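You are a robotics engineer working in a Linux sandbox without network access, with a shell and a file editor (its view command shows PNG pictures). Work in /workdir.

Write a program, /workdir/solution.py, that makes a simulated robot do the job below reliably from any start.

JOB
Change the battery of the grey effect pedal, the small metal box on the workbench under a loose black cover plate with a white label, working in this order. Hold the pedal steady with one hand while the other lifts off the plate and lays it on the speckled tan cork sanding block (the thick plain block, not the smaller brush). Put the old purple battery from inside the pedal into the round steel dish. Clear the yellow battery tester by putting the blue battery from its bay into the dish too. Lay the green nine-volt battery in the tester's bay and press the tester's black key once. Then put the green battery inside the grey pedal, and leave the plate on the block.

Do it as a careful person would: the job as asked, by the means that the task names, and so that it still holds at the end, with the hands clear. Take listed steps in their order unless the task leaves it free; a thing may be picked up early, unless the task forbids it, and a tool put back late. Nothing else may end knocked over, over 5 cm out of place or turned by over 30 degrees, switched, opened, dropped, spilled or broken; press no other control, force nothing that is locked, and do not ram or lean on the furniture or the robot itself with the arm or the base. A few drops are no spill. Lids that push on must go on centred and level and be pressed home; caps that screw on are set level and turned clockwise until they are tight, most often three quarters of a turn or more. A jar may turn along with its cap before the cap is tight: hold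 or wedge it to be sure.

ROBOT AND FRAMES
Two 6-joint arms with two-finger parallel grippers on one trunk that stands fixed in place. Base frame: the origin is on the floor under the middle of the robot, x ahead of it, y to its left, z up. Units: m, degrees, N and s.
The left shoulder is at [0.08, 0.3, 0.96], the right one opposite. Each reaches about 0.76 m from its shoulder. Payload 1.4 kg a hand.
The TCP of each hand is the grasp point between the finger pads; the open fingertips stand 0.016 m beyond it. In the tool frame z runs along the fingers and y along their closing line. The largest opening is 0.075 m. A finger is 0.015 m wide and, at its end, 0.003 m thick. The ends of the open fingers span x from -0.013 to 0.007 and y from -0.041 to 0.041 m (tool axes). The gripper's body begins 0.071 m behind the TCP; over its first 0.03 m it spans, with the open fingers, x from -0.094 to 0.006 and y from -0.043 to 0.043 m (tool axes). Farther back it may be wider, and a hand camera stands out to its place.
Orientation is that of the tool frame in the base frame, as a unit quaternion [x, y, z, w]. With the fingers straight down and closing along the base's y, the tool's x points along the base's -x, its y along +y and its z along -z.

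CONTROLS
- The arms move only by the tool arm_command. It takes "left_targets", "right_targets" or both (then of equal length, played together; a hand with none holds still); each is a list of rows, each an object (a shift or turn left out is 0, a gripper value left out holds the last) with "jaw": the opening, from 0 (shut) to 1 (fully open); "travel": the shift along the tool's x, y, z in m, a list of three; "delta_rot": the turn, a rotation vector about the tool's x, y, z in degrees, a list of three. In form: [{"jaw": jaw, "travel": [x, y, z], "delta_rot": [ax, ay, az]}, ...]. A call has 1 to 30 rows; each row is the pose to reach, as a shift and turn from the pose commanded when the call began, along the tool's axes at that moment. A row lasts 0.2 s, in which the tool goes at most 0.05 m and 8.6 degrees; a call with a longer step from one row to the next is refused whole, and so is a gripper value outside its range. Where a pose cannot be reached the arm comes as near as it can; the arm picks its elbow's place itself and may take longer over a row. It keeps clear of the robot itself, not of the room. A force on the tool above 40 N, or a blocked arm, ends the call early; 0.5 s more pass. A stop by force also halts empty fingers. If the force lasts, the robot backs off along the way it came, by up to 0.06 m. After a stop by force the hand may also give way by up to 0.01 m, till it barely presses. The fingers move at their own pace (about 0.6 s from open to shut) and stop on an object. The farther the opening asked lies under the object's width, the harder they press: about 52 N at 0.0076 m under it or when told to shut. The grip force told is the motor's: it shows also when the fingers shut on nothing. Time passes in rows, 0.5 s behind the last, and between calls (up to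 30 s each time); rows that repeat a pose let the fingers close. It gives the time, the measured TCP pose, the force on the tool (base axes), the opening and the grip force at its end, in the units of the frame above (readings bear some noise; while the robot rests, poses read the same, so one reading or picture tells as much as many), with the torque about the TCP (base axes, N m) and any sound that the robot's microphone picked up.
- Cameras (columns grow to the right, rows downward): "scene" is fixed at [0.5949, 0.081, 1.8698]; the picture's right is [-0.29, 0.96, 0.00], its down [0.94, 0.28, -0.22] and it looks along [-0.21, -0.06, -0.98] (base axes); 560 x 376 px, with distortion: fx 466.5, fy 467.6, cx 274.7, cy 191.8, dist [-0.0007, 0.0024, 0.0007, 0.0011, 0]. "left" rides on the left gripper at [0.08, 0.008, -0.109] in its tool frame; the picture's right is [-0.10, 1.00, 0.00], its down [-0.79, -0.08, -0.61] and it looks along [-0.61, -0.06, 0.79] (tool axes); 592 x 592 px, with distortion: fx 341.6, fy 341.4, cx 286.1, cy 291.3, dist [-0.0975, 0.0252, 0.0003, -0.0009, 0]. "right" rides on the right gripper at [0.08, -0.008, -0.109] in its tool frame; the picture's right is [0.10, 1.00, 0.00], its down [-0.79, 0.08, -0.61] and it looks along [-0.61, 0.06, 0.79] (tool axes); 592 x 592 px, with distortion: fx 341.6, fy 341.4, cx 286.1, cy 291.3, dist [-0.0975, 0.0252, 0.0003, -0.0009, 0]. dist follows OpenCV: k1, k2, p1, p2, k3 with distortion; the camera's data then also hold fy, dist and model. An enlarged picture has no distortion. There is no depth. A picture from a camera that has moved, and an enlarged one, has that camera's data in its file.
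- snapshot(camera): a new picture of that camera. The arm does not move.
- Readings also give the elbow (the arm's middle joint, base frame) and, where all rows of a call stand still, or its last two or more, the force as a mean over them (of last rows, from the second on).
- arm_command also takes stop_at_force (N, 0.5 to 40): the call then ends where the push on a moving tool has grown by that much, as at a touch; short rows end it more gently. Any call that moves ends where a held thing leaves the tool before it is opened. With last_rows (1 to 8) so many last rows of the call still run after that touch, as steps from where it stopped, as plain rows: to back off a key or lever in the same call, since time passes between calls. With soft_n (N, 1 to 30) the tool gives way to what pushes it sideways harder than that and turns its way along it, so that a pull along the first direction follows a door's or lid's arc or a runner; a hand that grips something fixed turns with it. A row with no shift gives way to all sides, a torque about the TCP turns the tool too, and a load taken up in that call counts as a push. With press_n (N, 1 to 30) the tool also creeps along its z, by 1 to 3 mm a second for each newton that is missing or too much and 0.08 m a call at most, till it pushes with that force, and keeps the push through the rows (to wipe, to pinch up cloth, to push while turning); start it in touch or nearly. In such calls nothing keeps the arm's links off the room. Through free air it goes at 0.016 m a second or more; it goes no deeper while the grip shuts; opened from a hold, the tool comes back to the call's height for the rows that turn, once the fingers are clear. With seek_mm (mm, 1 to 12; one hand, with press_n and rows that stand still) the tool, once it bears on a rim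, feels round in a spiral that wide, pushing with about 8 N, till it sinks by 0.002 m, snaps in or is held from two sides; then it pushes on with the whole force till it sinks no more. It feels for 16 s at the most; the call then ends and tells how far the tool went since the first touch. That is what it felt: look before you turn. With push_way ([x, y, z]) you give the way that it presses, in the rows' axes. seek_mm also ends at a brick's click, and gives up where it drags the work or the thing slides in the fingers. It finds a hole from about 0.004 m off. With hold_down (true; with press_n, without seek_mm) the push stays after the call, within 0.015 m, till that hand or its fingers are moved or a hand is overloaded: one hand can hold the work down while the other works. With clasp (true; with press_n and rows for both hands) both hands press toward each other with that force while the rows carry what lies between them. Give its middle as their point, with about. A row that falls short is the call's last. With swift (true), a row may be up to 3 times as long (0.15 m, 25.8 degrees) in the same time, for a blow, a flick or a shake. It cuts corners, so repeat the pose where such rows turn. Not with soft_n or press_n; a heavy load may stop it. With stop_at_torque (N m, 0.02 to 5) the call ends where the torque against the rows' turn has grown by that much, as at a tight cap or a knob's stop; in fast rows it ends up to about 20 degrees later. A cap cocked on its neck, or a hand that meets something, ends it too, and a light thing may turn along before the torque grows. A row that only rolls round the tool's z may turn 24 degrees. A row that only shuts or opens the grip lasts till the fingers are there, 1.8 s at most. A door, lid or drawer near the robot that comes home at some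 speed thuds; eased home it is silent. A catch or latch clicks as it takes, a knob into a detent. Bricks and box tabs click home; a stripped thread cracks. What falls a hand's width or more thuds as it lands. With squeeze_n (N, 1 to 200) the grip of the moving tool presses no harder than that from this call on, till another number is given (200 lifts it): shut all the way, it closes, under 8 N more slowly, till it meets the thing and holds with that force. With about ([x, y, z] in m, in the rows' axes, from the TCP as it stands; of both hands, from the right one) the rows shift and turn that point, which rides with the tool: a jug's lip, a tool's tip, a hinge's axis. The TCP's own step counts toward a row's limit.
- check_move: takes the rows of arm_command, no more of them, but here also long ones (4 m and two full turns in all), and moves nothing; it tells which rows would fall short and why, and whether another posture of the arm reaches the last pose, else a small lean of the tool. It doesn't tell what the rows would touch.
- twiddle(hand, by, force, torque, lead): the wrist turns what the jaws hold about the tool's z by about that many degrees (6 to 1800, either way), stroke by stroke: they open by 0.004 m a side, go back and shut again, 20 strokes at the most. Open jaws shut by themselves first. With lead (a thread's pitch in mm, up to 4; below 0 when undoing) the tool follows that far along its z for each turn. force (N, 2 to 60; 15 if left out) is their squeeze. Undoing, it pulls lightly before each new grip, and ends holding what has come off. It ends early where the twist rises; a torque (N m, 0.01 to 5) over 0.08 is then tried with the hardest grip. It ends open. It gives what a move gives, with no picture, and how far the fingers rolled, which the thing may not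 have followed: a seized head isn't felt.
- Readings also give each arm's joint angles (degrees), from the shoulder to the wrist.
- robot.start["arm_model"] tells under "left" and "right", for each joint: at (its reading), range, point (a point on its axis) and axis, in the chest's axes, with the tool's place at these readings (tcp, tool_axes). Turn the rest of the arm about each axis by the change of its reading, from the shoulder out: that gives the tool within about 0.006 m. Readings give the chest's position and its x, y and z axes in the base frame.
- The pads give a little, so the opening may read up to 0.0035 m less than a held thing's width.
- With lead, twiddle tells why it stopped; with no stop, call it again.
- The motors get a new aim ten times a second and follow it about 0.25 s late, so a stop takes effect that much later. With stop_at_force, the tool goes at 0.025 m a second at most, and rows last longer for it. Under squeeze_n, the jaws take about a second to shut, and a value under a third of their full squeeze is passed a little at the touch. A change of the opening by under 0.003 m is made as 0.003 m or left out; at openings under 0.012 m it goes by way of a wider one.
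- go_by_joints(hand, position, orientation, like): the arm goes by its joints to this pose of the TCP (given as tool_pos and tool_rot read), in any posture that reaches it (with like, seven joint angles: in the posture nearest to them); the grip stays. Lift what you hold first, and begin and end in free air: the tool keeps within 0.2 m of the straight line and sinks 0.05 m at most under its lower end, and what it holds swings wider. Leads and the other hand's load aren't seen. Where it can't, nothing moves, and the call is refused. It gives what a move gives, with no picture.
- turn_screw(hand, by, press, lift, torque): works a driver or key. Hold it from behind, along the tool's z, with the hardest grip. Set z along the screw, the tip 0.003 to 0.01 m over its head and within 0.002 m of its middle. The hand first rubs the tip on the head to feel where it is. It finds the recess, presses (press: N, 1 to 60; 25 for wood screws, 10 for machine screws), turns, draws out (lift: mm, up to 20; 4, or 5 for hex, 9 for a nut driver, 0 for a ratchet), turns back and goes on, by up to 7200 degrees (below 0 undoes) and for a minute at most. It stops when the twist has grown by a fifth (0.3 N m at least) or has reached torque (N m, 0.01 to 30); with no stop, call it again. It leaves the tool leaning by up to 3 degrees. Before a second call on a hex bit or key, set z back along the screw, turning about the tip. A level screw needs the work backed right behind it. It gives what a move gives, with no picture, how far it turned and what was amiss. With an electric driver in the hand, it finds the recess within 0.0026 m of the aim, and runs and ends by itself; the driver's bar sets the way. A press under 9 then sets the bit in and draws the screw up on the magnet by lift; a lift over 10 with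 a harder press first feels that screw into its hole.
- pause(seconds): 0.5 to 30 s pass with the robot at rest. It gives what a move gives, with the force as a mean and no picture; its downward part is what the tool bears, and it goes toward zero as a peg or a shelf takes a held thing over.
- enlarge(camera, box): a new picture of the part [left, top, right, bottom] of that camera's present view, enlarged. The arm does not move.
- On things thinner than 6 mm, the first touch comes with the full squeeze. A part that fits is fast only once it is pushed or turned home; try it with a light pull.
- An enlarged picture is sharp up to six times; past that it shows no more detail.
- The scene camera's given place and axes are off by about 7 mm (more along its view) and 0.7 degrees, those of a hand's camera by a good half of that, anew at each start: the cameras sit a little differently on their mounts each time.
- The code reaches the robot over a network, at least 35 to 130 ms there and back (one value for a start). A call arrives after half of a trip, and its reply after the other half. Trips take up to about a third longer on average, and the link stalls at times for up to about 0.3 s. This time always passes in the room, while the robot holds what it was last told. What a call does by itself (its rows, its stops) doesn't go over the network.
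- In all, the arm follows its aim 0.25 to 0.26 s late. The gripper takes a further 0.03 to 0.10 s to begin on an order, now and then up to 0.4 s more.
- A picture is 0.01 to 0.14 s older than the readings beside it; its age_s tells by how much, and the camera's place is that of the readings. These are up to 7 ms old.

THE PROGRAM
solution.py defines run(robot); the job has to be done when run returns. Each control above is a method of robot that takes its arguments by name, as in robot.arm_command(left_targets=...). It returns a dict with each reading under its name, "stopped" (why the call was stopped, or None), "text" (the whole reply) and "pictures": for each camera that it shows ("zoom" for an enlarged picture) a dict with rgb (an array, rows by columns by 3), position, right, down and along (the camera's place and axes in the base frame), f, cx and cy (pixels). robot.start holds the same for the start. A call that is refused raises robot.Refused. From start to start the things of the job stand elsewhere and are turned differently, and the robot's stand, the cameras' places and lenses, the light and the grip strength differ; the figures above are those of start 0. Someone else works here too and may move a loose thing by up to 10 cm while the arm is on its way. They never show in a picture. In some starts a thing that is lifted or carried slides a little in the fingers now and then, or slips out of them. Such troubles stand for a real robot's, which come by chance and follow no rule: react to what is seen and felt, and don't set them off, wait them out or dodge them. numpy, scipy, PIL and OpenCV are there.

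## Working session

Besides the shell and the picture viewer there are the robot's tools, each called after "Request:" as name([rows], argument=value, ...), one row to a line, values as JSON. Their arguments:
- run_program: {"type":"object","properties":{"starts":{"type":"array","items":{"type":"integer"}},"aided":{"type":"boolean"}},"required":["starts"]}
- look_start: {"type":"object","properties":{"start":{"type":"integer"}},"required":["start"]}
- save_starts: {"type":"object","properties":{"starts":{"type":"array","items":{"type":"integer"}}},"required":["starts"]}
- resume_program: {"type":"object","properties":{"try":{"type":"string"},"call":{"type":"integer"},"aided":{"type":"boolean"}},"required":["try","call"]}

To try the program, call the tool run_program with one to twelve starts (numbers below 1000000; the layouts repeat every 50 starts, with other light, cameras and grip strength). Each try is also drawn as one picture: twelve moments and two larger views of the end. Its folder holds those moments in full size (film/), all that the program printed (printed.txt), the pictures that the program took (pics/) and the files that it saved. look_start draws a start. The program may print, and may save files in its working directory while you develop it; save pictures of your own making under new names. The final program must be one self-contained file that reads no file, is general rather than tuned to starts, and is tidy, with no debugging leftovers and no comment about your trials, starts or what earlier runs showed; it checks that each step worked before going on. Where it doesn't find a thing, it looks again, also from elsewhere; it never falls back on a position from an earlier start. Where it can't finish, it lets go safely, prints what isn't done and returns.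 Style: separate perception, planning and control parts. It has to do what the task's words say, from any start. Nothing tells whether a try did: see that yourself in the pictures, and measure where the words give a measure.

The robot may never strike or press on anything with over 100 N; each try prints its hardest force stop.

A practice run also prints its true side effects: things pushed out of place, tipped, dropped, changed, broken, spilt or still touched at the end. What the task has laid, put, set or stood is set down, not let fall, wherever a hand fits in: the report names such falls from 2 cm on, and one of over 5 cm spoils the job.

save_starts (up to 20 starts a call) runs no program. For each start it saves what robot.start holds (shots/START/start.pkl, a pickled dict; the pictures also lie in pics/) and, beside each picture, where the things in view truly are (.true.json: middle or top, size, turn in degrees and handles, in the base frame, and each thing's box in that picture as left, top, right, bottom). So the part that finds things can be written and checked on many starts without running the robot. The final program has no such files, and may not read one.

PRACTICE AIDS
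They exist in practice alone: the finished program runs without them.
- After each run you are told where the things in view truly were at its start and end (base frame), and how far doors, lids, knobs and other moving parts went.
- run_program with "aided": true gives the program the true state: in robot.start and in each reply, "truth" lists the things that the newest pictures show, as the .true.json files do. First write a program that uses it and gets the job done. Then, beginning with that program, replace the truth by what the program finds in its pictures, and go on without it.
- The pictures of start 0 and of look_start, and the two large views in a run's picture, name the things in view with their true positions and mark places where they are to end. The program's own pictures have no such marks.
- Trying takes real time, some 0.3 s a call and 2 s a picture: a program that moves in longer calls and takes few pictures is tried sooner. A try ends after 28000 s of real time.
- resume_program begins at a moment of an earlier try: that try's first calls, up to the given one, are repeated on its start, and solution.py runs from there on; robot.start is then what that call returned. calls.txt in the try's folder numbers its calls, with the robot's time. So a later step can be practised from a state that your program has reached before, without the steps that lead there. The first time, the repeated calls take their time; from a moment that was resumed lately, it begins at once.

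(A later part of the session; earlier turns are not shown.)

```bash
cd /workdir && cat src/30_vision.py
```

```text
# ======================================================================================
# Perception: pictures, and fitting shapes to them
# ======================================================================================

# How well the pose of a thing is known: from afar, from close by, after a touch, after a fall.
ROUGH, FINE = spread(4 * MM, 4, 0, 0), spread(0.8 * MM, 0.8, 0, 0)
TOUCHED, TUMBLED = spread(3 * MM, 4, 0.3 * MM, 0.3), spread(5 * MM, 10, 4 * MM, 14)


class View:
    """One picture with its lens, and the pose at which its camera is believed to be."""

    def __init__(self, picture, gains=1.0):
        self.rgb = np.float32(picture["rgb"] * gains)
        axes = np.array([picture["right"], picture["down"], picture["along"]]).T
        self.pose = Pose(picture["position"], Rotation.from_matrix(axes).as_matrix())
        self.focal = np.array([picture["f"], picture.get("fy", picture["f"])])
        self.centre = np.array([picture["cx"], picture["cy"]])
        self.dist = picture.get("dist", np.zeros(5))
        self.size = np.array(self.rgb.shape[1::-1])
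        self.covered = np.zeros(self.rgb.shape[:2], bool)
        self._cache = {}

    def project(self, points, pose=None):
        local = (pose or self.pose).local(points)
        depth = np.maximum(local[..., 2], 1e-3)
        x, y = np.clip(local[..., 0] / depth, -1e3, 1e3), np.clip(local[..., 1] / depth, -1e3, 1e3)
        k1, k2, p1, p2, k3 = self.dist
        r = np.minimum(x * x + y * y, 2.5)
        gain = 1 + r * (k1 + r * (k2 + r * k3))
        bent = (x * gain + 2 * p1 * x * y + p2 * (r + 2 * x * x),
                y * gain + 2 * p2 * x * y + p1 * (r + 2 * y * y))
        return np.stack(bent, -1) * self.focal + self.centre

    def shows(self, pixels, border=4):
        inside = ((pixels > border) & (pixels < self.size - 1 - border)).all(-1)
        u, v = np.moveaxis(np.clip(pixels, 0, self.size - 1).astype(int), -1, 0)
        return inside & ~self.covered[v, u]

    def hull(self, points, radii):
        """Which pixels lie within the hull of these balls."""
        depth, mask = self.pose.local(points)[:, 2], np.zeros(self.covered.shape, np.uint8)
        ahead = depth > 0.02
        if ahead.any():
            ring = np.exp(1j * np.arange(8) * np.pi / 4).view(float).reshape(-1, 2)
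            rims = (self.project(points[ahead])[:, None]
                    + ring * (radii[ahead] * self.focal[0] / depth[ahead])[:, None, None])
            corners = cv2.convexHull(np.int32(np.clip(rims, -5000, 5000)).reshape(-1, 2))
            cv2.fillConvexPoly(mask, corners, 1)
        return mask > 0

    def cover(self, points, radii):
        """Mark the hull of these balls as hidden."""
        self.covered |= self.hull(points, radii)

    def fade(self, mask, low, high):
        """Turn grey what has a hue within these bounds, where the mask is set."""
        hue = cv2.cvtColor(cv2.GaussianBlur(self.rgb, (0, 0), 1.0), cv2.COLOR_RGB2HSV)[..., 0]
        share = (mask * ramp(hue, low - 4, low + 4) * ramp(hue, high + 4, high - 4))[..., None]
        self.rgb += np.float32(share * (self.rgb.mean(-1, keepdims=True) - self.rgb))
        self._cache = {}

    def balance(self):
        """Take the colour cast out of the picture, going by the bench's wood; gives the gains."""
        bench = np.mgrid[0.36:0.7:0.005, -0.4:0.4:0.005, BENCH:1].reshape(3, -1).T
        pixels = self.project(bench)
        u, v = pixels[self.shows(pixels)].astype(int).T
        ratios = self.rgb[v, u] / np.maximum(self.rgb[v, u, 1:2], 1)
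        wood = ratios[(ratios[:, 0] - ratios[:, 2] > 0.15) & (self.rgb[v, u, 1] > 50)]
        gains = np.clip(WOOD / np.median(wood, 0), 0.8, 1.2) ** 0.65 if len(wood) > 200 else 1.0
        self.rgb, self._cache = np.float32(self.rgb * gains), {}
        return gains

    def channel(self, name):
        if name not in self._cache:
            self._cache[name] = np.float32(CHANNELS[name](cv2.GaussianBlur(self.rgb, (0, 0), 0.7)))
        return self._cache[name]

    def sample(self, image, pixels):
        pixels = np.float32(np.clip(pixels, -1e4, 1e4))
        return cv2.remap(image, pixels[..., 0], pixels[..., 1], cv2.INTER_LINEAR,
                         borderMode=cv2.BORDER_REPLICATE)

    def response(self, channel, sector, shrink):
        """How much of an edge faces the way of `sector` (of 16), in a shrunk picture."""
        key = (channel, sector, shrink)
        if key not in self._cache:
            if (channel, shrink) not in self._cache:
                small = cv2.resize(self.channel(channel), None, fx=1 / shrink, fy=1 / shrink,
                                   interpolation=cv2.INTER_AREA)
                self._cache[channel, shrink] = [cv2.Sobel(small, cv2.CV_32F, *d) / 4
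                                                for d in ((1, 0), (0, 1))]
            gx, gy = self._cache[channel, shrink]
            c, s = math.cos(sector * np.pi / 8), math.sin(sector * np.pi / 8)
            edge = np.clip((gx * c + gy * s - np.abs(gy * c - gx * s) - 0.04) / 0.45, 0, 1)
            edge = cv2.GaussianBlur(cv2.dilate(edge, np.ones((2, 2)), anchor=(0, 0)), (0, 0), 0.8)
            self._cache[key] = edge
        return self._cache[key]


class Thing:
    """A shape with the pose at which it is believed to be (None while that is unknown).

    `doubt` is that pose's covariance and `trust` the best match that a close picture gave it.
    A fallen battery also has `outlines`, and a hand has a `spine`, the middle line of its arm.
    """

    def __init__(self, name, shape, pose=None, spine=None):
        self.name, self.shape, self.pose, self.spine = name, shape, pose, spine
        self.doubt, self.trust, self.outlines = ROUGH, 0.0, None
        self.held = self.handled = self.fell = False

    @property
    def measured(self):
        return self.pose is not None and self.doubt[0, 0] < (2 * MM) ** 2

    @property
    def top(self):
        return self.pose(self.shape.balls[:, :3])[:, 2].max()

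    def at(self, pose):
        return Thing(self.name, self.shape, pose)


def in_sight(view, camera, points, others, owner=None):
    """Which points are in the picture, hidden neither by the thing they are on nor by others."""
    keep = view.shows(view.project(points, camera)) & (camera.local(points)[:, 2] > 0.03)
    ends = points + unit(camera.p - points) * 2.5 * MM
    for thing in filter(None, (owner, *others)):
        if keep.any():
            local, swell = thing.pose.local, -1.2 * MM if thing is owner else 0.5 * MM
            keep[keep] = ~thing.shape.blocks(local(camera.p), local(ends[keep]), swell)
    return keep


class Edges:
    """The edge samples of a thing that a camera should see."""

    def __init__(self, view, camera, thing, others=()):
        rows, pose = thing.shape.rows, thing.pose
        if thing.shape.side_rows is not None and unit(camera.p - pose.p)[2] < 0.56:
            rows = thing.shape.side_rows
        points = pose(rows[:, 0:3])
        tangent, face, side = (rows[:, k:k + 3] @ pose.R.T for k in (3, 6, 9))
        sight = unit(camera.p - points)
        facing, siding = (face * sight).sum(1), (side * sight).sum(1)
        rounded = rows[:, 12] >= 0
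        outward = unit(np.cross(tangent, sight))
        outward *= np.sign((outward * (face + side)).sum(1))[:, None]
        points += outward * np.maximum(rows[:, 12:13], 0)
        side = np.where(rounded[:, None], outward, side)
        keep = np.where(rounded, facing * siding < 0, facing > 0.12)
        self.possible = max(1, keep.sum())
        keep[keep] = in_sight(view, camera, points[keep], others, thing)
        self.points, self.pixels = points[keep], view.project(points[keep], camera)
        self.along = unit(view.project(self.points + tangent[keep] * 1e-4, camera) - self.pixels)
        across = view.project(self.points + side[keep] * 1e-4, camera) - self.pixels
        self.normal = self.along[:, ::-1] * [1, -1]
        self.normal *= (np.sign((self.normal * across).sum(1)) * rows[keep, 14])[:, None]
        self.channels = rows[keep, 13].astype(int)

    def __len__(self):
        return len(self.points)

    def match(self, view, reach):
        """Offset along each normal to the likeliest edge in the picture, and its strength."""
        steps = np.arange(-math.ceil(reach) - 2.0, math.ceil(reach) + 2.5, 0.5)
        line = self.pixels[:, None] + steps[:, None] * self.normal[:, None]
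        profile = np.zeros(line.shape[:2])
        for index in np.unique(self.channels):
            mine, image = self.channels == index, view.channel(CHANNEL_NAMES[index])
            profile[mine] = np.mean([view.sample(image, line[mine] + k * self.along[mine, None])
                                     for k in (-1.5, 0.0, 1.5)], 0)
        rise = profile[:, 4:] - profile[:, :-4]
        left, mid, right, steps = rise[:, :-2], rise[:, 1:-1], rise[:, 2:], steps[3:-3]
        worth = np.sqrt(np.maximum(mid, 0)) * np.exp(-0.5 * (steps / reach) ** 2)
        best = np.argmax(worth * ((mid >= left) & (mid > right)), 1)
        a, b, c = (v[np.arange(len(best)), best] for v in (left, mid, right))
        peak = (b >= a) & (b > c)
        offset = steps[best] + 0.25 * (c - a) / np.maximum(2 * b - a - c, 1e-6) * peak
        tinted = self.channels >= CHANNEL_NAMES.index("green")
        if tinted.any():
            # In a blurred picture, colour spills from the brighter side of an edge to the darker.
            astride = offset[:, None, None] + [[-2], [2]]
            beside = self.pixels[:, None] + astride * self.normal[:, None]
            outside, inside = view.sample(view.channel("log light"), beside).T
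            offset = offset + 1.5 * (inside - outside) * tinted
        return offset, np.clip((b - 0.04) / 0.16, 0, 1) * peak


class Fit:
    """Joint fit of a camera's pose and of things' poses to the edges in one picture.

    `subjects` pairs each thing with the covariance of its pose; `others` only hide edges.
    """

    def __init__(self, view, camera_spread, subjects, others=(), camera=None):
        self.view, self.others = view, list(others)
        self.priors = [camera or view.pose] + [thing.pose for thing, _ in subjects]
        self.spreads = [camera_spread] + [cov for _, cov in subjects]
        self.things = [thing for thing, _ in subjects]
        self.poses = list(self.priors)
        self.matched, self.seen, self.shown, self.cost = {}, {}, {}, 0.0
        self.information = self._prior()[0]

    @property
    def camera(self):
        return self.poses[0]

    def _index(self, thing):
        return 1 + [subject.name for subject in self.things].index(thing.name)

    def pose_of(self, thing):
        return self.poses[self._index(thing)]

    def covariance(self, thing=None):
        """What doubt is left about a thing's pose, or about the camera's."""
        k = 0 if thing is None else 6 * self._index(thing)
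        return np.linalg.inv(self.information)[k:k + 6, k:k + 6]

    def _placed(self):
        return [thing.at(pose) for thing, pose in zip(self.things, self.poses[1:])]

    def _beside(self, thing):
        return [other for other in self._placed() + self.others if other.name != thing.name]

    def edges(self):
        return [Edges(self.view, self.camera, t, self._beside(t)) for t in self._placed()]

    def colouring(self, thing):
        """The share of a battery's visible faces that have its colour."""
        grid = np.mgrid[-1:1:13j, -1:1:7j, -1:1:5j].reshape(3, -1).T
        normals = np.where(np.abs(grid) == 1, grid, 0)
        pose, face = self.pose_of(thing), np.abs(normals).sum(1) == 1
        points = pose(grid[face] * (thing.shape.extent - X * 1.5 * MM) - X * 1.5 * MM)
        facing = np.maximum((normals[face] @ pose.R.T * unit(self.camera.p - points)).sum(1), 0)
        facing *= in_sight(self.view, self.camera, points, self._beside(thing), thing.at(pose))
        colours = self.view.sample(self.view.rgb, self.view.project(points, self.camera)[None])
        return tint(colours, thing.shape.colour)[0] @ facing / max(facing.sum(), 1.0)

    def _slopes(self, points, k):
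        """Pixel motion of points on thing k for a twist of the camera and of that thing."""
        pixels = self.view.project(points, self.camera)
        shift = np.stack([(self.view.project(points + a * 1e-5, self.camera) - pixels) / 1e-5
                          for a in np.eye(3)], -1)
        slopes = np.zeros((len(points), 2, 6 * len(self.poses)))
        for index, sign in ((0, -1), (k + 1, 1)):
            arm = (points - self.poses[index].p)[:, None]
            slopes[..., 6 * index:6 * index + 6] = sign * np.concatenate(
                [shift, np.cross(arm, shift)], -1)
        return slopes

    def _prior(self):
        weight = np.zeros((6 * len(self.poses),) * 2)
        for k, cov in enumerate(self.spreads):
            weight[6 * k:6 * k + 6, 6 * k:6 * k + 6] = np.linalg.inv(cov)
        return weight, np.concatenate([a.twist_to(b) for a, b in zip(self.priors, self.poses)])

    def _step(self, slopes, offsets, weights):
        weight, drift = self._prior()
        self.information = slopes.T @ (slopes * weights[:, None]) + weight
        step = np.linalg.solve(self.information, slopes.T @ (offsets * weights) - weight @ drift)
        self.poses = [pose.nudged(twist) for pose, twist in zip(self.poses, step.reshape(-1, 6))]

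    def refine(self, reaches=(7, 5, 4, 3, 2, 1.5, 1.5)):
        for reach in reaches:
            parts = []
            for k, edges in enumerate(self.edges()):
                if len(edges):
                    offset, strength = edges.match(self.view, reach)
                    slopes = np.einsum("ni,nij->nj", edges.normal, self._slopes(edges.points, k))
                    weight = strength / (1 + (2 * offset / reach) ** 2) / (0.6 + 0.4 * reach) ** 2
                    parts.append((slopes, offset, weight))
            if parts:
                self._step(*map(np.concatenate, zip(*parts)))
        for thing, edges in zip(self.things, self.edges()):
            good = 0.0
            if len(edges):
                offset, strength = edges.match(self.view, 2.0)
                slack = 1.0 + 0.35 * MM * self.view.focal[0] / np.linalg.norm(
                    edges.points - self.camera.p, axis=1)
                good = (strength * np.exp(-0.5 * (offset / slack) ** 2)).sum()
            self.matched[thing.name], self.seen[thing.name] = good, len(edges)
            self.shown[thing.name] = len(edges) / edges.possible
        weight, drift = self._prior()
        self.cost = drift @ weight @ drift
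        return self

    def quality(self, thing):
        """The share of the thing's visible edges that the picture bears out."""
        return self.matched[thing.name] / max(self.seen[thing.name], 12)

    def search(self, draws=24, keep=3):
        """Refine from the best of several starts, each slid over the picture to fit."""
        random = np.random.default_rng(0)
        roots = [np.linalg.cholesky(cov) for cov in self.spreads]
        edges = self.edges()
        if not sum(map(len, edges)):
            return self.refine(())
        slopes = np.concatenate([self._slopes(e.points, k) for k, e in enumerate(edges)]).mean(0)
        wander = slopes @ np.linalg.inv(self._prior()[0]) @ slopes.T
        radius = float(np.clip(3 * math.sqrt(np.linalg.eigvalsh(wander)[-1]), 8, 150))
        extent = np.ptp(np.concatenate([e.pixels for e in edges]), axis=0).max()
        shrink = int(np.clip(extent / 45, 1, 4))
        starts = []
        for draw in range(draws):
            self.poses = [prior.nudged(root @ random.normal(size=6) * (draw > 0))
                          for prior, root in zip(self.priors, roots)]
            self._slide(edges, None)
            found = self.edges()
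            score, shift = self._best_shift(found, radius, shrink)
            if score > 0:
                self._slide(found, shift)
                weight, drift = self._prior()
                starts.append((score - 0.3 * drift @ weight @ drift, draw, self.poses))
        results = []
        for poses in [self.priors] + [s[2] for s in sorted(starts, reverse=True)[:keep]]:
            self.poses = poses
            self.refine((2 * shrink + 2, 1.5 * shrink + 1.5, 4, 3, 2))
            merit = sum(self.matched.values()) - 0.25 * sum(self.seen.values()) - 0.5 * self.cost
            results.append((merit, len(results), self.poses))
        self.poses = max(results)[2]
        return self.refine((3, 2, 1.5, 1.5))

    def _slide(self, edges, shift):
        """Move the poses so that the edges land `shift` pixels on (None: where `edges` were)."""
        slopes, offsets = [], []
        for k, e in enumerate(edges):
            if len(e):
                points = e.points if shift is not None else self.poses[k + 1](
                    self.priors[k + 1].local(e.points))
                slopes.append(self._slopes(points, k))
                offsets.append(e.pixels - self.view.project(points, self.camera)
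                               + (0 if shift is None else shift))
        slopes, offsets = np.concatenate(slopes), np.concatenate(offsets)
        if shift is None:
            slopes, offsets = slopes.mean(0), offsets.mean(0)
            cov = np.linalg.inv(self._prior()[0])
            step = cov @ slopes.T @ np.linalg.solve(slopes @ cov @ slopes.T + np.eye(2), offsets)
            self.poses = [p.nudged(t) for p, t in zip(self.poses, step.reshape(-1, 6))]
        else:
            self._step(slopes.reshape(-1, slopes.shape[-1]), offsets.ravel(),
                       np.full(offsets.size, 0.1))

    def _best_shift(self, edges, radius, shrink):
        r = math.ceil(radius / shrink)
        score = np.zeros((2 * r + 1, 2 * r + 1), np.float32)
        for e in edges:
            angles, cells = np.arctan2(*e.normal.T[::-1]), (e.pixels // shrink).astype(int)
            sectors = np.round(angles * 8 / np.pi).astype(int) % 16
            for (u, v), sector, channel in zip(cells, sectors, e.channels):
                patch = self.view.response(CHANNEL_NAMES[channel], sector, shrink)[
                    max(v - r, 0):v + r + 1, max(u - r, 0):u + r + 1]
                top, left = max(r - v, 0), max(r - u, 0)
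                score[top:top + patch.shape[0], left:left + patch.shape[1]] += patch
        v, u = np.unravel_index(score.argmax(), score.shape)
        return float(score[v, u]), np.array([u - r, v - r], float) * shrink
```

```bash
cd /workdir && grep -l "click, click" runs/*/trace.txt | head -50; echo; grep -h "click" runs/03[0-9]_*/trace.txt runs/04[0-9]_*/trace.txt | grep -o "click[a-z, ]*" | sort | uniq -c; cat src/60_drive.py
```

```text
runs/025_start33/trace.txt
runs/025_start37/trace.txt
runs/042_start183/trace.txt
runs/044_start230/trace.txt

    143 click
      1 click, click
      1 click, click, click, click stops so far
# ======================================================================================
# Control: driving the joints
# ======================================================================================

class Mishap(Exception):
    """Something went otherwise than planned; the step can be tried again."""


class Slip(Mishap):
    """A load left the fingers."""


class Blocked(Mishap):
    """An arm was stopped on its way."""


class Misplaced(Mishap):
    """A thing is not where the plan had it."""


class Awkward(Mishap):
    """No hand can take a thing where it lies."""


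class Stuck(Exception):
    """The job cannot go on."""


class Drive:
    """Moves one arm's joints to where they are wanted, allowing for their friction.

    A joint rests short of its command by `PLAY`, on the side it came from, plus a `bias`.
    """

    PLAY = np.array([0.15, 0.5, 0.4, 0.33, 0.2, 0.2])

    def __init__(self, robot, side):
        self.robot, self.side = robot, side
        chest = Pose(robot.start["chest position"], np.array(robot.start["chest axes"]).T)
        self.model = Kinematics(robot.start["arm_model"][side], chest)
        self.lag, self.bias, self.sounds = np.zeros(6), np.zeros(6), []
        self.tool = self.q = self.opening = None
        self.read(robot.start)

    def read(self, reply):
        def get(name):
            return reply[f"{self.side}_{name}"]
        self.tool = Pose(get("tool_pos"), Rotation.from_quat(get("tool_rot")).as_matrix())
        q = np.array(get("joint angles"))[self.model.joints]
        tool, slopes = self.model.slopes(q)
        self.q = q + np.linalg.pinv(slopes[:3]) @ (self.tool.p - tool.p)
        self.opening = get("gripper_width")
        self.sounds.append(str(reply.get("heard", "")))

    def _commands(self, path, speed):
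        """Joint commands, one for each row, that lead along the path."""
        lag, start, commands = self.lag, self.q, []
        for goal in path:
            way = goal - start
            poses = [self.model.forward(start + way * share)[0] for share in np.linspace(0, 1, 7)]
            shift, angle = 6 * np.max([a.gap(b) for a, b in zip(poses, poses[1:])], 0)
            count = max(1, math.ceil(shift / (0.2 * speed)), math.ceil(angle / 5.5))
            slack = self.bias + np.sign(way) * self.PLAY - lag
            lag = lag + np.clip(slack, -2 * np.abs(way), 2 * np.abs(way))
            if way.any():
                shares = np.r_[1:count + 1, count] / count
                commands += [start + way * share + lag for share in shares]
            start = goal
        return commands

    def _bridged(self, commands):
        """The commands with more put in where a step is too long, as after a hard push."""
        bridged = [self.q + self.lag]
        for command in commands:
            shift, angle = self.model.forward(bridged[-1])[0].gap(self.model.forward(command)[0])
            count = 1 + int(max(shift / 0.045, angle / 8))
            bridged += list(np.linspace(bridged[-1], command, count + 1)[1:])
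        return bridged[1:]

    def _play(self, commands, jaw=None, **options):
        """One call with a row for each joint command, and one more for the jaw if given."""
        last = self.q + self.lag
        origin = self.model.forward(last)[0].inverse()
        steps = [origin @ self.model.forward(command)[0] for command in commands]
        rows = [{"travel": step.p.tolist(), "delta_rot": np.degrees(rotvec(step.R)).tolist()}
                for step in steps]
        if jaw is not None:
            rows.append({**(rows[-1] if rows else {}), "jaw": jaw})
        reply = self.robot.arm_command(**{f"{self.side}_targets": rows}, **options)
        self.read(reply)
        stopped = reply["stopped"] or next((key for key in reply if "out of reach" in key), None)
        self.lag = self.bias.copy() if stopped else [last, *commands][-1] - self.q
        return stopped

    def follow(self, path, speed, free, dwell):
        """Go through joint waypoints and dwell some rows; gives the reason for an early stop."""
        last_way = path[-1] - (self.q if len(path) == 1 else path[-2])
        commands = self._bridged(self._commands(path, speed))
        commands += commands[-1:] * dwell
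        for first in range(0, len(commands), 30):
            stopped = self._play(commands[first:first + 30])
            if stopped:
                return stopped
        if free:
            self.bias += 0.6 * (np.abs(last_way) > 0.5) * np.clip(path[-1] - self.q, -1, 1)
        return None

    def jaws(self, opening, squeeze=None, relax=False):
        """Work the fingers; with `relax` the arm first stops pushing on what it touches."""
        play = 0.6 * self.PLAY
        eased = self.q + self.bias + np.clip(self.lag - self.bias, -play, play)
        self._play(self._bridged([eased] * 2 * relax), float(np.clip(opening / OPENING, 0, 1)),
                   **({"squeeze_n": squeeze} if squeeze else {}))
```

```bash
cd /workdir && for r in 025_start33 025_start37 042_start183 044_start230; do echo == $r; grep -B7 -A3 "click, click" runs/$r/trace.txt | cut -c1-260; done
```

```text
== 025_start33
   #190 t=395 right rows=1 jaw=0.0 [ 529.3 -128.2 1006.9] w=0.0 g=35 F= [5.8 2.4 2.1]
 approach right tester cost 0.51 at [ 552.8 -198.3  928.3] yaw 15 pitch 20 roll 0 open 0
   #191 t=396 right rows=4  [ 554.1 -191.   964.9] w=0.0 g=35 F= [-7.6 -1.5 -2.1]
  look #192 right 0.7s/m22 corr [-1.1  0.7  1.9  0.   0.   0.1] ped 0.91/79 e[ 2.9 -9.   0. ]-1 | tes 0.83/230 e[ 0.9 -8.5  0. ]-1 | gre 0.97/24 e[ 2.3 -8.9  0.5]-1
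   #193 t=399 right rows=4  [ 554.9 -189.3  937.1] w=0.0 g=35 F= [-6.6 -1.5 -1.8]
  look #194 right 0.6s/m23 corr [ 0.7 -0.6 -0.8  0.  -0.1 -0. ] ped 0.90/61 e[ 2.6 -8.7  0. ]-1 | tes 0.84/205 e[ 0.9 -8.5  0. ]-1 | gre 0.99/24 e[ 2.  -8.7  0.5]-1
  steer miss [ 0.2 -2.   1.3 -0.1] angle 0.2
   #195 t=401 right rows=6  [ 555.  -188.1  927.8] w=0.0 g=35 F= [5.3 1.1 4.7] heard=click, click
  lowered; off by [ 2.   1.5 -1.8] (0.012, inf) {}
   #196 t=402 right rows=3  [ 554.2 -188.5  945.9] w=0.0 g=36 F= [-4.5 -1.3 -1.3]
MOVE green battery
== 025_start37
   #176 t=357 right rows=1 jaw=0.0 [ 531.2 -127.6 1015.6] w=0.0 g=40 F= [6.6 1.9 2.5]
 approach right tester cost 0.57 at [ 538.7 -182.5  928.3] yaw 15 pitch 20 roll 0 open 0
   #177 t=358 right rows=4  [ 555.2 -185.9  968.9] w=0.0 g=40 F= [-12.1  -2.9  -4.5]
  look #178 right 0.9s/m21 corr [-0.2  0.9  1.4 -0.1  0.2 -0.1] ped 0.91/82 e[-16.2   5.5  -0. ]0 | tes 0.89/227 e[-14.2   6.6   0. ]0 | gre 0.90/38 e[-10.7   6.7  -3.4]7
   #179 t=361 right rows=4  [ 554.1 -186.1  942.7] w=0.0 g=40 F= [-3.1 -0.5  0.3]
  look #180 right 0.9s/m22 corr [-0.3  0.1  0.3 -0.1  0.1 -0. ] ped 0.90/73 e[-16.2   5.7  -0. ]0 | tes 0.87/202 e[-14.3   6.4   0. ]0 | gre 0.78/38 e[-10.4   6.7  -3.4]7
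  steer miss [-0.7 -0.8 -3.9 -0.2] angle 0.4
   #181 t=363 right rows=6  [ 554.8 -186.4  929.3] w=0.0 g=40 F= [6.9 2.1 6.6] heard=click, click, click
  lowered; off by [ 1.   0.5 -0.7] (0.012, inf) {}
   #182 t=365 right rows=3  [ 553.9 -186.7  951.1] w=0.0 g=39 F= [-8.7 -1.  -4.3]
MOVE green battery
== 042_start183
  steer miss [ 1.2 -0.9 -0.1  0.1] angle 0.3
   #339 t=730 right rows=2  [ 554.9 -182.2  938. ] w=0.0 g=39 F= [-1.3  0.3 -1.4]
   #340 t=731 right rows=2  [ 554.8 -182.2  938. ] w=0.0 g=39 F= [-0.1 -0.8 -0.1]
   #341 t=732 right rows=2  [ 554.8 -182.2  938. ] w=0.0 g=40 F= [-1.9 -0.6 -0.9]
   #342 t=733 right rows=2  [ 554.8 -182.2  938. ] w=0.0 g=39 F= [-2.1 -0.1 -0.5]
  look #343 right 0.6s/m21 corr [ 0.1  0.2 -0.   0.   0.   0. ] ped 0.91/69 e[-15.3   3.2  -0. ]0 | tes 0.82/212 e[-14.4   3.5   0. ]-0 | dis? 0.48/65 e[-16.4   1.9  -0. ] | gre 0.99/24 e[-13.7   3.3   0.6]0
  steer miss [ 1.1 -1.1  0.1  0. ] angle 0.2
   #344 t=735 right rows=6  [ 554.3 -180.6  927.9] w=0.0 g=39 F= [5.8 0.6 4. ] heard=click, click
  lowered; off by [ 0.7  0.8 -1.3] (0.012, inf) {}
   #345 t=737 right rows=3  [ 554.2 -181.   947.8] w=0.0 g=39 F= [-9.8 -3.  -3.5]
MOVE green battery
== 044_start230
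   #182 t=318 right rows=2  [ 556.1 -182.3  935.7] w=0.0 g=45 F= [-14.   -2.8  -4.5]
   #183 t=319 right rows=2  [ 556.1 -181.8  936.3] w=0.0 g=45 F= [-1.9 -0.3  0.1]
  look #184 right 0.5s/m23 corr [-0.1 -0.4 -0.1 -0.1  0.  -0. ] ped 0.92/61 e[-14.3   6.7  -0. ]-0 | tes 0.81/206 e[-14.    5.7   0. ]-1 | gre 1.00/25 e[-13.2   5.6   0.5]0
  steer miss [ 0.4 -3.6  2.8  0. ] angle 0.3
   #185 t=321 right rows=2  [ 553.3 -182.1  935.9] w=0.0 g=45 F= [-5.5 -1.6 -0.6]
  look #186 right 0.6s/m22 corr [-0.1  0.2  0.1 -0.   0.  -0. ] ped 0.91/67 e[-14.3   6.6  -0. ]-0 | tes 0.80/197 e[-13.9   5.6   0. ]-1 | gre 1.00/25 e[-13.2   5.6   0.6]0
  steer miss [-0.3 -0.7  3.  -0. ] angle 0.6
   #187 t=323 right rows=5  [ 558.7 -180.1  929.6] w=0.0 g=1 F= [-1.4  0.1  0.7] stopped=stopped in row 4 (right hand): the force on the tool passed its limit at 40 N (the readings are from after the stop); the commanded pose is now the measured one heard=clic
PRINT Trying again: the right arm stopped (stopped in row 4 (right hand): the force on the tool passed its limit at 40 N (the readings are from after the stop); the commanded pose is now the measured one).
   #188 t=324 right rows=2  [ 557.1 -180.6  937.3] w=0.0 g=0 F= [-4.8 -1.6 -2.5] stops so far=1, the hardest at 40 N
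   #189 t=328 right rows=21  [ 285.7 -348.2 1067.6] w=0.0 g=0 F= [1.7 0.8 3.1] stops so far=1, the hardest at 40 N
```

```bash
cd /workdir && for f in runs/03[3458]_*/trace.txt runs/037_*/trace.txt runs/04[0-4]_*/trace.txt; do if grep -q SLID $f; then echo == $f; grep -B3 SLID $f | grep -E "look|grip" | cut -c1-200 | sed -e 's/corr \[[^]]*\]//' | head -8; fi; done
```

```text
== runs/033_start102/trace.txt
  look #149 right 0.5s/m24  ped 0.86/75 e[-3.3 13.1 -0. ]-0 | tes 0.93/146 e[-5.  12.9  0. ]-1 | gre* 0.97/23 e[-4.6 13.8  0.2]-2
     grip [ 2.3  0.2 23.4] SLID yaw 89 pitch 25 roll -11 load tilt [-12.9  10.3]
== runs/033_start103/trace.txt
  look #63 left 0.9s/m21  pla* 0.70/67 e[-3.3 -8.9  3.5]-0 | ped 0.91/109 e[-1.7 -9.6  0. ]1 | blo 0.87/68 e[ -2.  -11.4  -0. ]1 | dis 0.91/95 e[ -1.7 -10.6  -0. ] 
     grip [-39.7  -1.2  44.3] SLID yaw -92 pitch 37 roll 5 load tilt [-8.   4.4]
== runs/033_start84/trace.txt
     grip [10.1 -1.7 17.6]  yaw 59 pitch 57 roll -0 load tilt [ 0.7 10. ]
  look #114 right 0.5s/m31  dis 0.77/145 e[-3.5  5.5 -0. ] | pur 0.84/50 e[-3.4  8.1  0. ]-0 | blu* 0.88/36 e[-4.6  3.5  2.9]0
     grip [ 9.  -1.7 15.9] SLID yaw 59 pitch 56 roll -0 load tilt [ 0.3 25.1]
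  look #116 right 0.6s/m31  pla 0.97/15 e[-3.9  4.5  0.2]0 | dis 0.78/144 e[-3.6  5.8 -0. ] | pur 0.84/50 e[-3.2  8.5  0. ]-0 | blu* 0.84/37 e[-5.5  2.7  3.4]-0
     grip [ 9.1 -1.7 14.4] SLID yaw 59 pitch 55 roll 0 load tilt [ 0.2 30.6]
== runs/034_start85/trace.txt
  look #113 right 1.0s/m16  ped 0.78/249 e[-1.8  2.7  0. ]0 | dis 0.73/108 e[-3.4  0.9 -0. ] | pur* 0.96/43 e[-3.6  2.6 -4.5]5
     grip [12.1  0.3 23.9] SLID yaw 80 pitch 51 roll 3 load tilt [13.3 -1.5]
== runs/035_start116/trace.txt
     grip [-1.8 -0.  16.4]  yaw -90 pitch -15 roll 11 load tilt [-0.7 10.5]
  look #154 right 0.6s/m22  tes 0.90/132 e[-2.3 -4.4  0. ]-0 | gre* 0.96/30 e[-2.  -5.5 -0.8]-1
     grip [-2.1 -0.1 16.9] SLID yaw -91 pitch -14 roll 8 load tilt [-0.   7.6]
== runs/035_start124/trace.txt
  look #108 right 0.8s/m29  pla 0.88/97 e[-13.6  -4.9  -0.1]-1 | blo 0.81/25 e[-15.4  -4.3   0. ]0 | dis 0.83/159 e[-14.   -4.5  -0. ] | pur* 0.91/11 e[-16.5  -7.3 
     grip [ 1.8 -0.1  8. ] SLID yaw 60 pitch 50 roll -1 load tilt [-17.1   0.6]
  look #110 right 1.1s/m21  pla 0.84/86 e[-13.4  -4.9  -0. ]-1 | blo 0.61/33 e[-15.9  -4.2   0. ]-0 | dis 0.82/157 e[-13.9  -4.5  -0. ] | pur* 0.67/9 e[-16.2  -8.6 
     grip [-0.6 -0.2  4.3] SLID yaw 60 pitch 48 roll -0 load tilt [-22.   -0.5]
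  look #114 right 0.9s/m23  pla 0.83/86 e[-13.1  -4.8   0. ]-1 | blo 0.78/33 e[-16.2  -4.2   0. ]0 | dis 0.77/154 e[-13.9  -4.6  -0. ] | pur* 0.70/9 e[-16.8  -9.7  
     grip [-0.7 -0.2  2.4] SLID yaw 60 pitch 48 roll -0 load tilt [-24.2  -0.4]
== runs/038_start160/trace.txt
  look #109 right 0.6s/m55  ped 0.86/84 e[10.4 12.1  0. ]-0 | tes 0.82/197 e[ 9.8 11.9  0. ]-0 | blu* 0.88/50 e[13.2 11.8  2.5]0 | gre 1.00/33 e[ 9.1 14.1  0.5]-180
     grip [17.4 -1.9 32.1] SLID yaw 0 pitch 35 roll -1 load tilt [  0.2 -19.3]
== runs/038_start167/trace.txt
  look #142 left 0.4s/m42  tes 0.81/189 e[-8.7  0.3  0. ]0 | blu* 1.00/32 e[-6.7 -3.1  0.6]0 | gre 0.88/34 e[-5.2 -1.8  0.5]-179
     grip [ 7.7 -0.1 21.8] SLID yaw -60 pitch 30 roll -0 load tilt [-1.2 -0.4]
== runs/037_start128/trace.txt
  look #209 right 5.3s/m23  pla 0.81/62 e[ 1.2 -5.5  0.3]-0 | ped 0.85/196 e[-0.9 -5.5  0. ]-1 | blo 0.77/14 e[ 0.9 -5.9 -0. ]-1 | dis 0.94/117 e[ 0.8 -6.6 -0. ] | 
     grip [ 7.6  0.4 14.8] SLID yaw 40 pitch 24 roll 8 load tilt [ 3.7 -7.4]
== runs/037_start132/trace.txt
  look #138 left 0.6s/m42  dis 0.54/158 e[-4.5 -5.1 -0. ] | pur 0.70/50 e[-2.9 -5.3  0. ]-1 | blu* 0.99/34 e[-2.6 -3.8 -0.3]-1
     grip [ 9.1 -0.3 22.5] SLID yaw -0 pitch 36 roll -1 load tilt [ 4.3 -2. ]
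== runs/037_start137/trace.txt
     grip [ 5.3 -0.  15.5]  yaw 90 pitch 49 roll -10 load tilt [-1.  10.4]
  look #173 right 0.7s/m26  ped 0.54/81 e[-3.6 -2.4 -0. ]-0 | tes 0.90/167 e[-2.3  0.1  0. ]1 | gre* 0.99/45 e[-1.8  0.2 -4.9]-1
     grip [ 8.6 -0.1 20.1] SLID yaw 89 pitch 47 roll -6 load tilt [15.8  6.3]
== runs/037_start150/trace.txt
  look #317 left 2.0s/m76  ped? 0.43/160 e[71.2 66.6 -8. ]26 | tes? 0.08/59 e[-5.6  9.3  0. ]1 | gre* 0.73/43 e[-3.1 -1.1  1.5]-178
     grip [ 3.4 -0.1 16.6] SLID yaw -31 pitch 49 roll 1 load tilt [  0.  -12.2]
  look #319 left 0.4s/m76  ped? 0.40/118 e[69.2 67.6 -5. ]26 | tes? 0.05/52 e[-5.6  9.3  0. ]1 | gre* 0.43/39 e[-4.3 -2.1  1.7]-179
     grip [ 3.4 -0.1 16.6] SLID yaw -30 pitch 50 roll 1 load tilt [  0.1 -11.1]
== runs/040_start185/trace.txt
     grip [ 0.2 -0.   9.4]  yaw 29 pitch 57 roll 1 load tilt [18.5  1.1]
  look #127 right 0.6s/m5  pla 0.89/48 e[ 1.4 -3.1  0.3]-0 | dis 0.71/111 e[ 0.5 -0.8 -0. ] | pur* 0.97/43 e[ 8.2  2.7 -9.7]0
     grip [ 4.  -0.2 20.5] SLID yaw 30 pitch 54 roll 0 load tilt [-8.6 -0.1]
  look #214 left 0.5s/m34  dis 0.80/132 e[ 1.7  0.1 -0. ] | pur 0.93/32 e[ 1.8 -0.2  0.2]0 | blu* 0.80/36 e[0.6 0.2 2. ]-0
     grip [ 7.9 -1.6 17.2] SLID yaw -0 pitch 43 roll -1 load tilt [ 0.7 15.5]
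  look #216 left 0.6s/m29  dis 0.78/118 e[ 1.6  0.1 -0. ] | pur 0.81/45 e[ 1.7 -0.3  0.2]0 | blu* 1.00/36 e[ 1.8 -0.6  0.2]-0
     grip [ 8.8 -1.6 18.8] SLID yaw -0 pitch 40 roll -0 load tilt [-0.3 -1.3]
== runs/040_start187/trace.txt
  look #111 left 0.8s/m56  pla 0.88/26 e[3.3 1.7 0.4]0 | ped 0.88/138 e[3.9 3.  0. ]0 | dis 0.99/160 e[ 4.3  2.8 -0. ] | pur* 0.98/22 e[2.6 3.3 0.5]0 | blu 0.99/19 
     grip [ 3.8 -0.3 21.2] SLID yaw -31 pitch 43 roll 3 load tilt [2.  0.9]
== runs/041_start189/trace.txt
  look #172 right 0.4s/m16  dis 0.81/124 e[  4.  -21.6  -0. ] | pur 0.94/33 e[  2.9 -23.5  -0.2]179 | blu* 0.72/15 e[ -0.5 -24.6  -0.2]-179
     grip [ 6.5  0.5 20. ] SLID yaw 30 pitch 62 roll -0 load tilt [-18.8  -0.9]
== runs/041_start208/trace.txt
  look #171 right 0.8s/m21  pla 0.82/206 e[-1.4  0.1 -0.2]-1 | ped 0.82/235 e[-3.6  3.8  0. ]0 | blo 0.83/46 e[-0.2  5.   0. ]-1 | dis 0.74/101 e[-4.8 -0.7 -0. ] | 
     grip [ 7.7  0.4 15. ] SLID yaw 77 pitch 49 roll 6 load tilt [ 1.3 -7. ]
  look #173 right 0.5s/m28  dis 0.82/180 e[-3.7  1.  -0. ] | pur 0.88/43 e[-3.1  1.3  0.2]-1 | blu* 0.96/47 e[-4.9  0.8 -5.6]-179
     grip [10.6  0.4 20.3] SLID yaw 30 pitch 61 roll -0 load tilt [ 4.5 -1.8]
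== runs/043_start174/trace.txt
  look #89 right 0.7s/m27  pla 0.89/102 e[-13.1  14.5   0.2]-1 | blo? 0.41/12 e[-12.4  16.1   0. ]-0 | dis 0.84/180 e[-13.   14.2  -0. ] | pur* 0.80/32 e[-13.7  12.
     grip [ 8.8 -0.5 18.7] SLID yaw 59 pitch 50 roll -1 load tilt [13.7  1.4]
== runs/043_start211/trace.txt
  look #207 left 0.6s/m29  ped 0.82/250 e[-15.7  -3.4  -0. ]0 | tes 0.96/135 e[-17.2  -2.5   0. ]-1 | gre* 0.99/44 e[-15.1  -6.8  -5.8]3
     grip [ 6.3 -0.1 18.1] SLID yaw -89 pitch 48 roll 10 load tilt [-14.1   9.9]
== runs/044_start224/trace.txt
  look #86 right 0.8s/m30  pla 0.86/124 e[ 9.1 -1.1  0.2]-1 | blo 0.64/36 e[8.7 2.7 0. ]-0 | dis 0.83/180 e[ 8.5 -2.1 -0. ] | pur* 0.91/11 e[ 7.1 -3.9  3.6]-1
     grip [ 2.3 -0.1 11.5] SLID yaw 60 pitch 51 roll -1 load tilt [-16.    0.9]
  look #88 right 1.2s/m26  pla 0.84/120 e[ 9.4 -1.1  0.2]-1 | ped? 0.58/10 e[ 8.1  1.3 -0. ]-1 | blo 0.64/39 e[8.1 2.8 0. ]-0 | dis 0.78/156 e[ 8.5 -1.9 -0. ] | pur
     grip [-1.9 -0.2  4.1] SLID yaw 60 pitch 49 roll -0 load tilt [-26.4   0. ]
```

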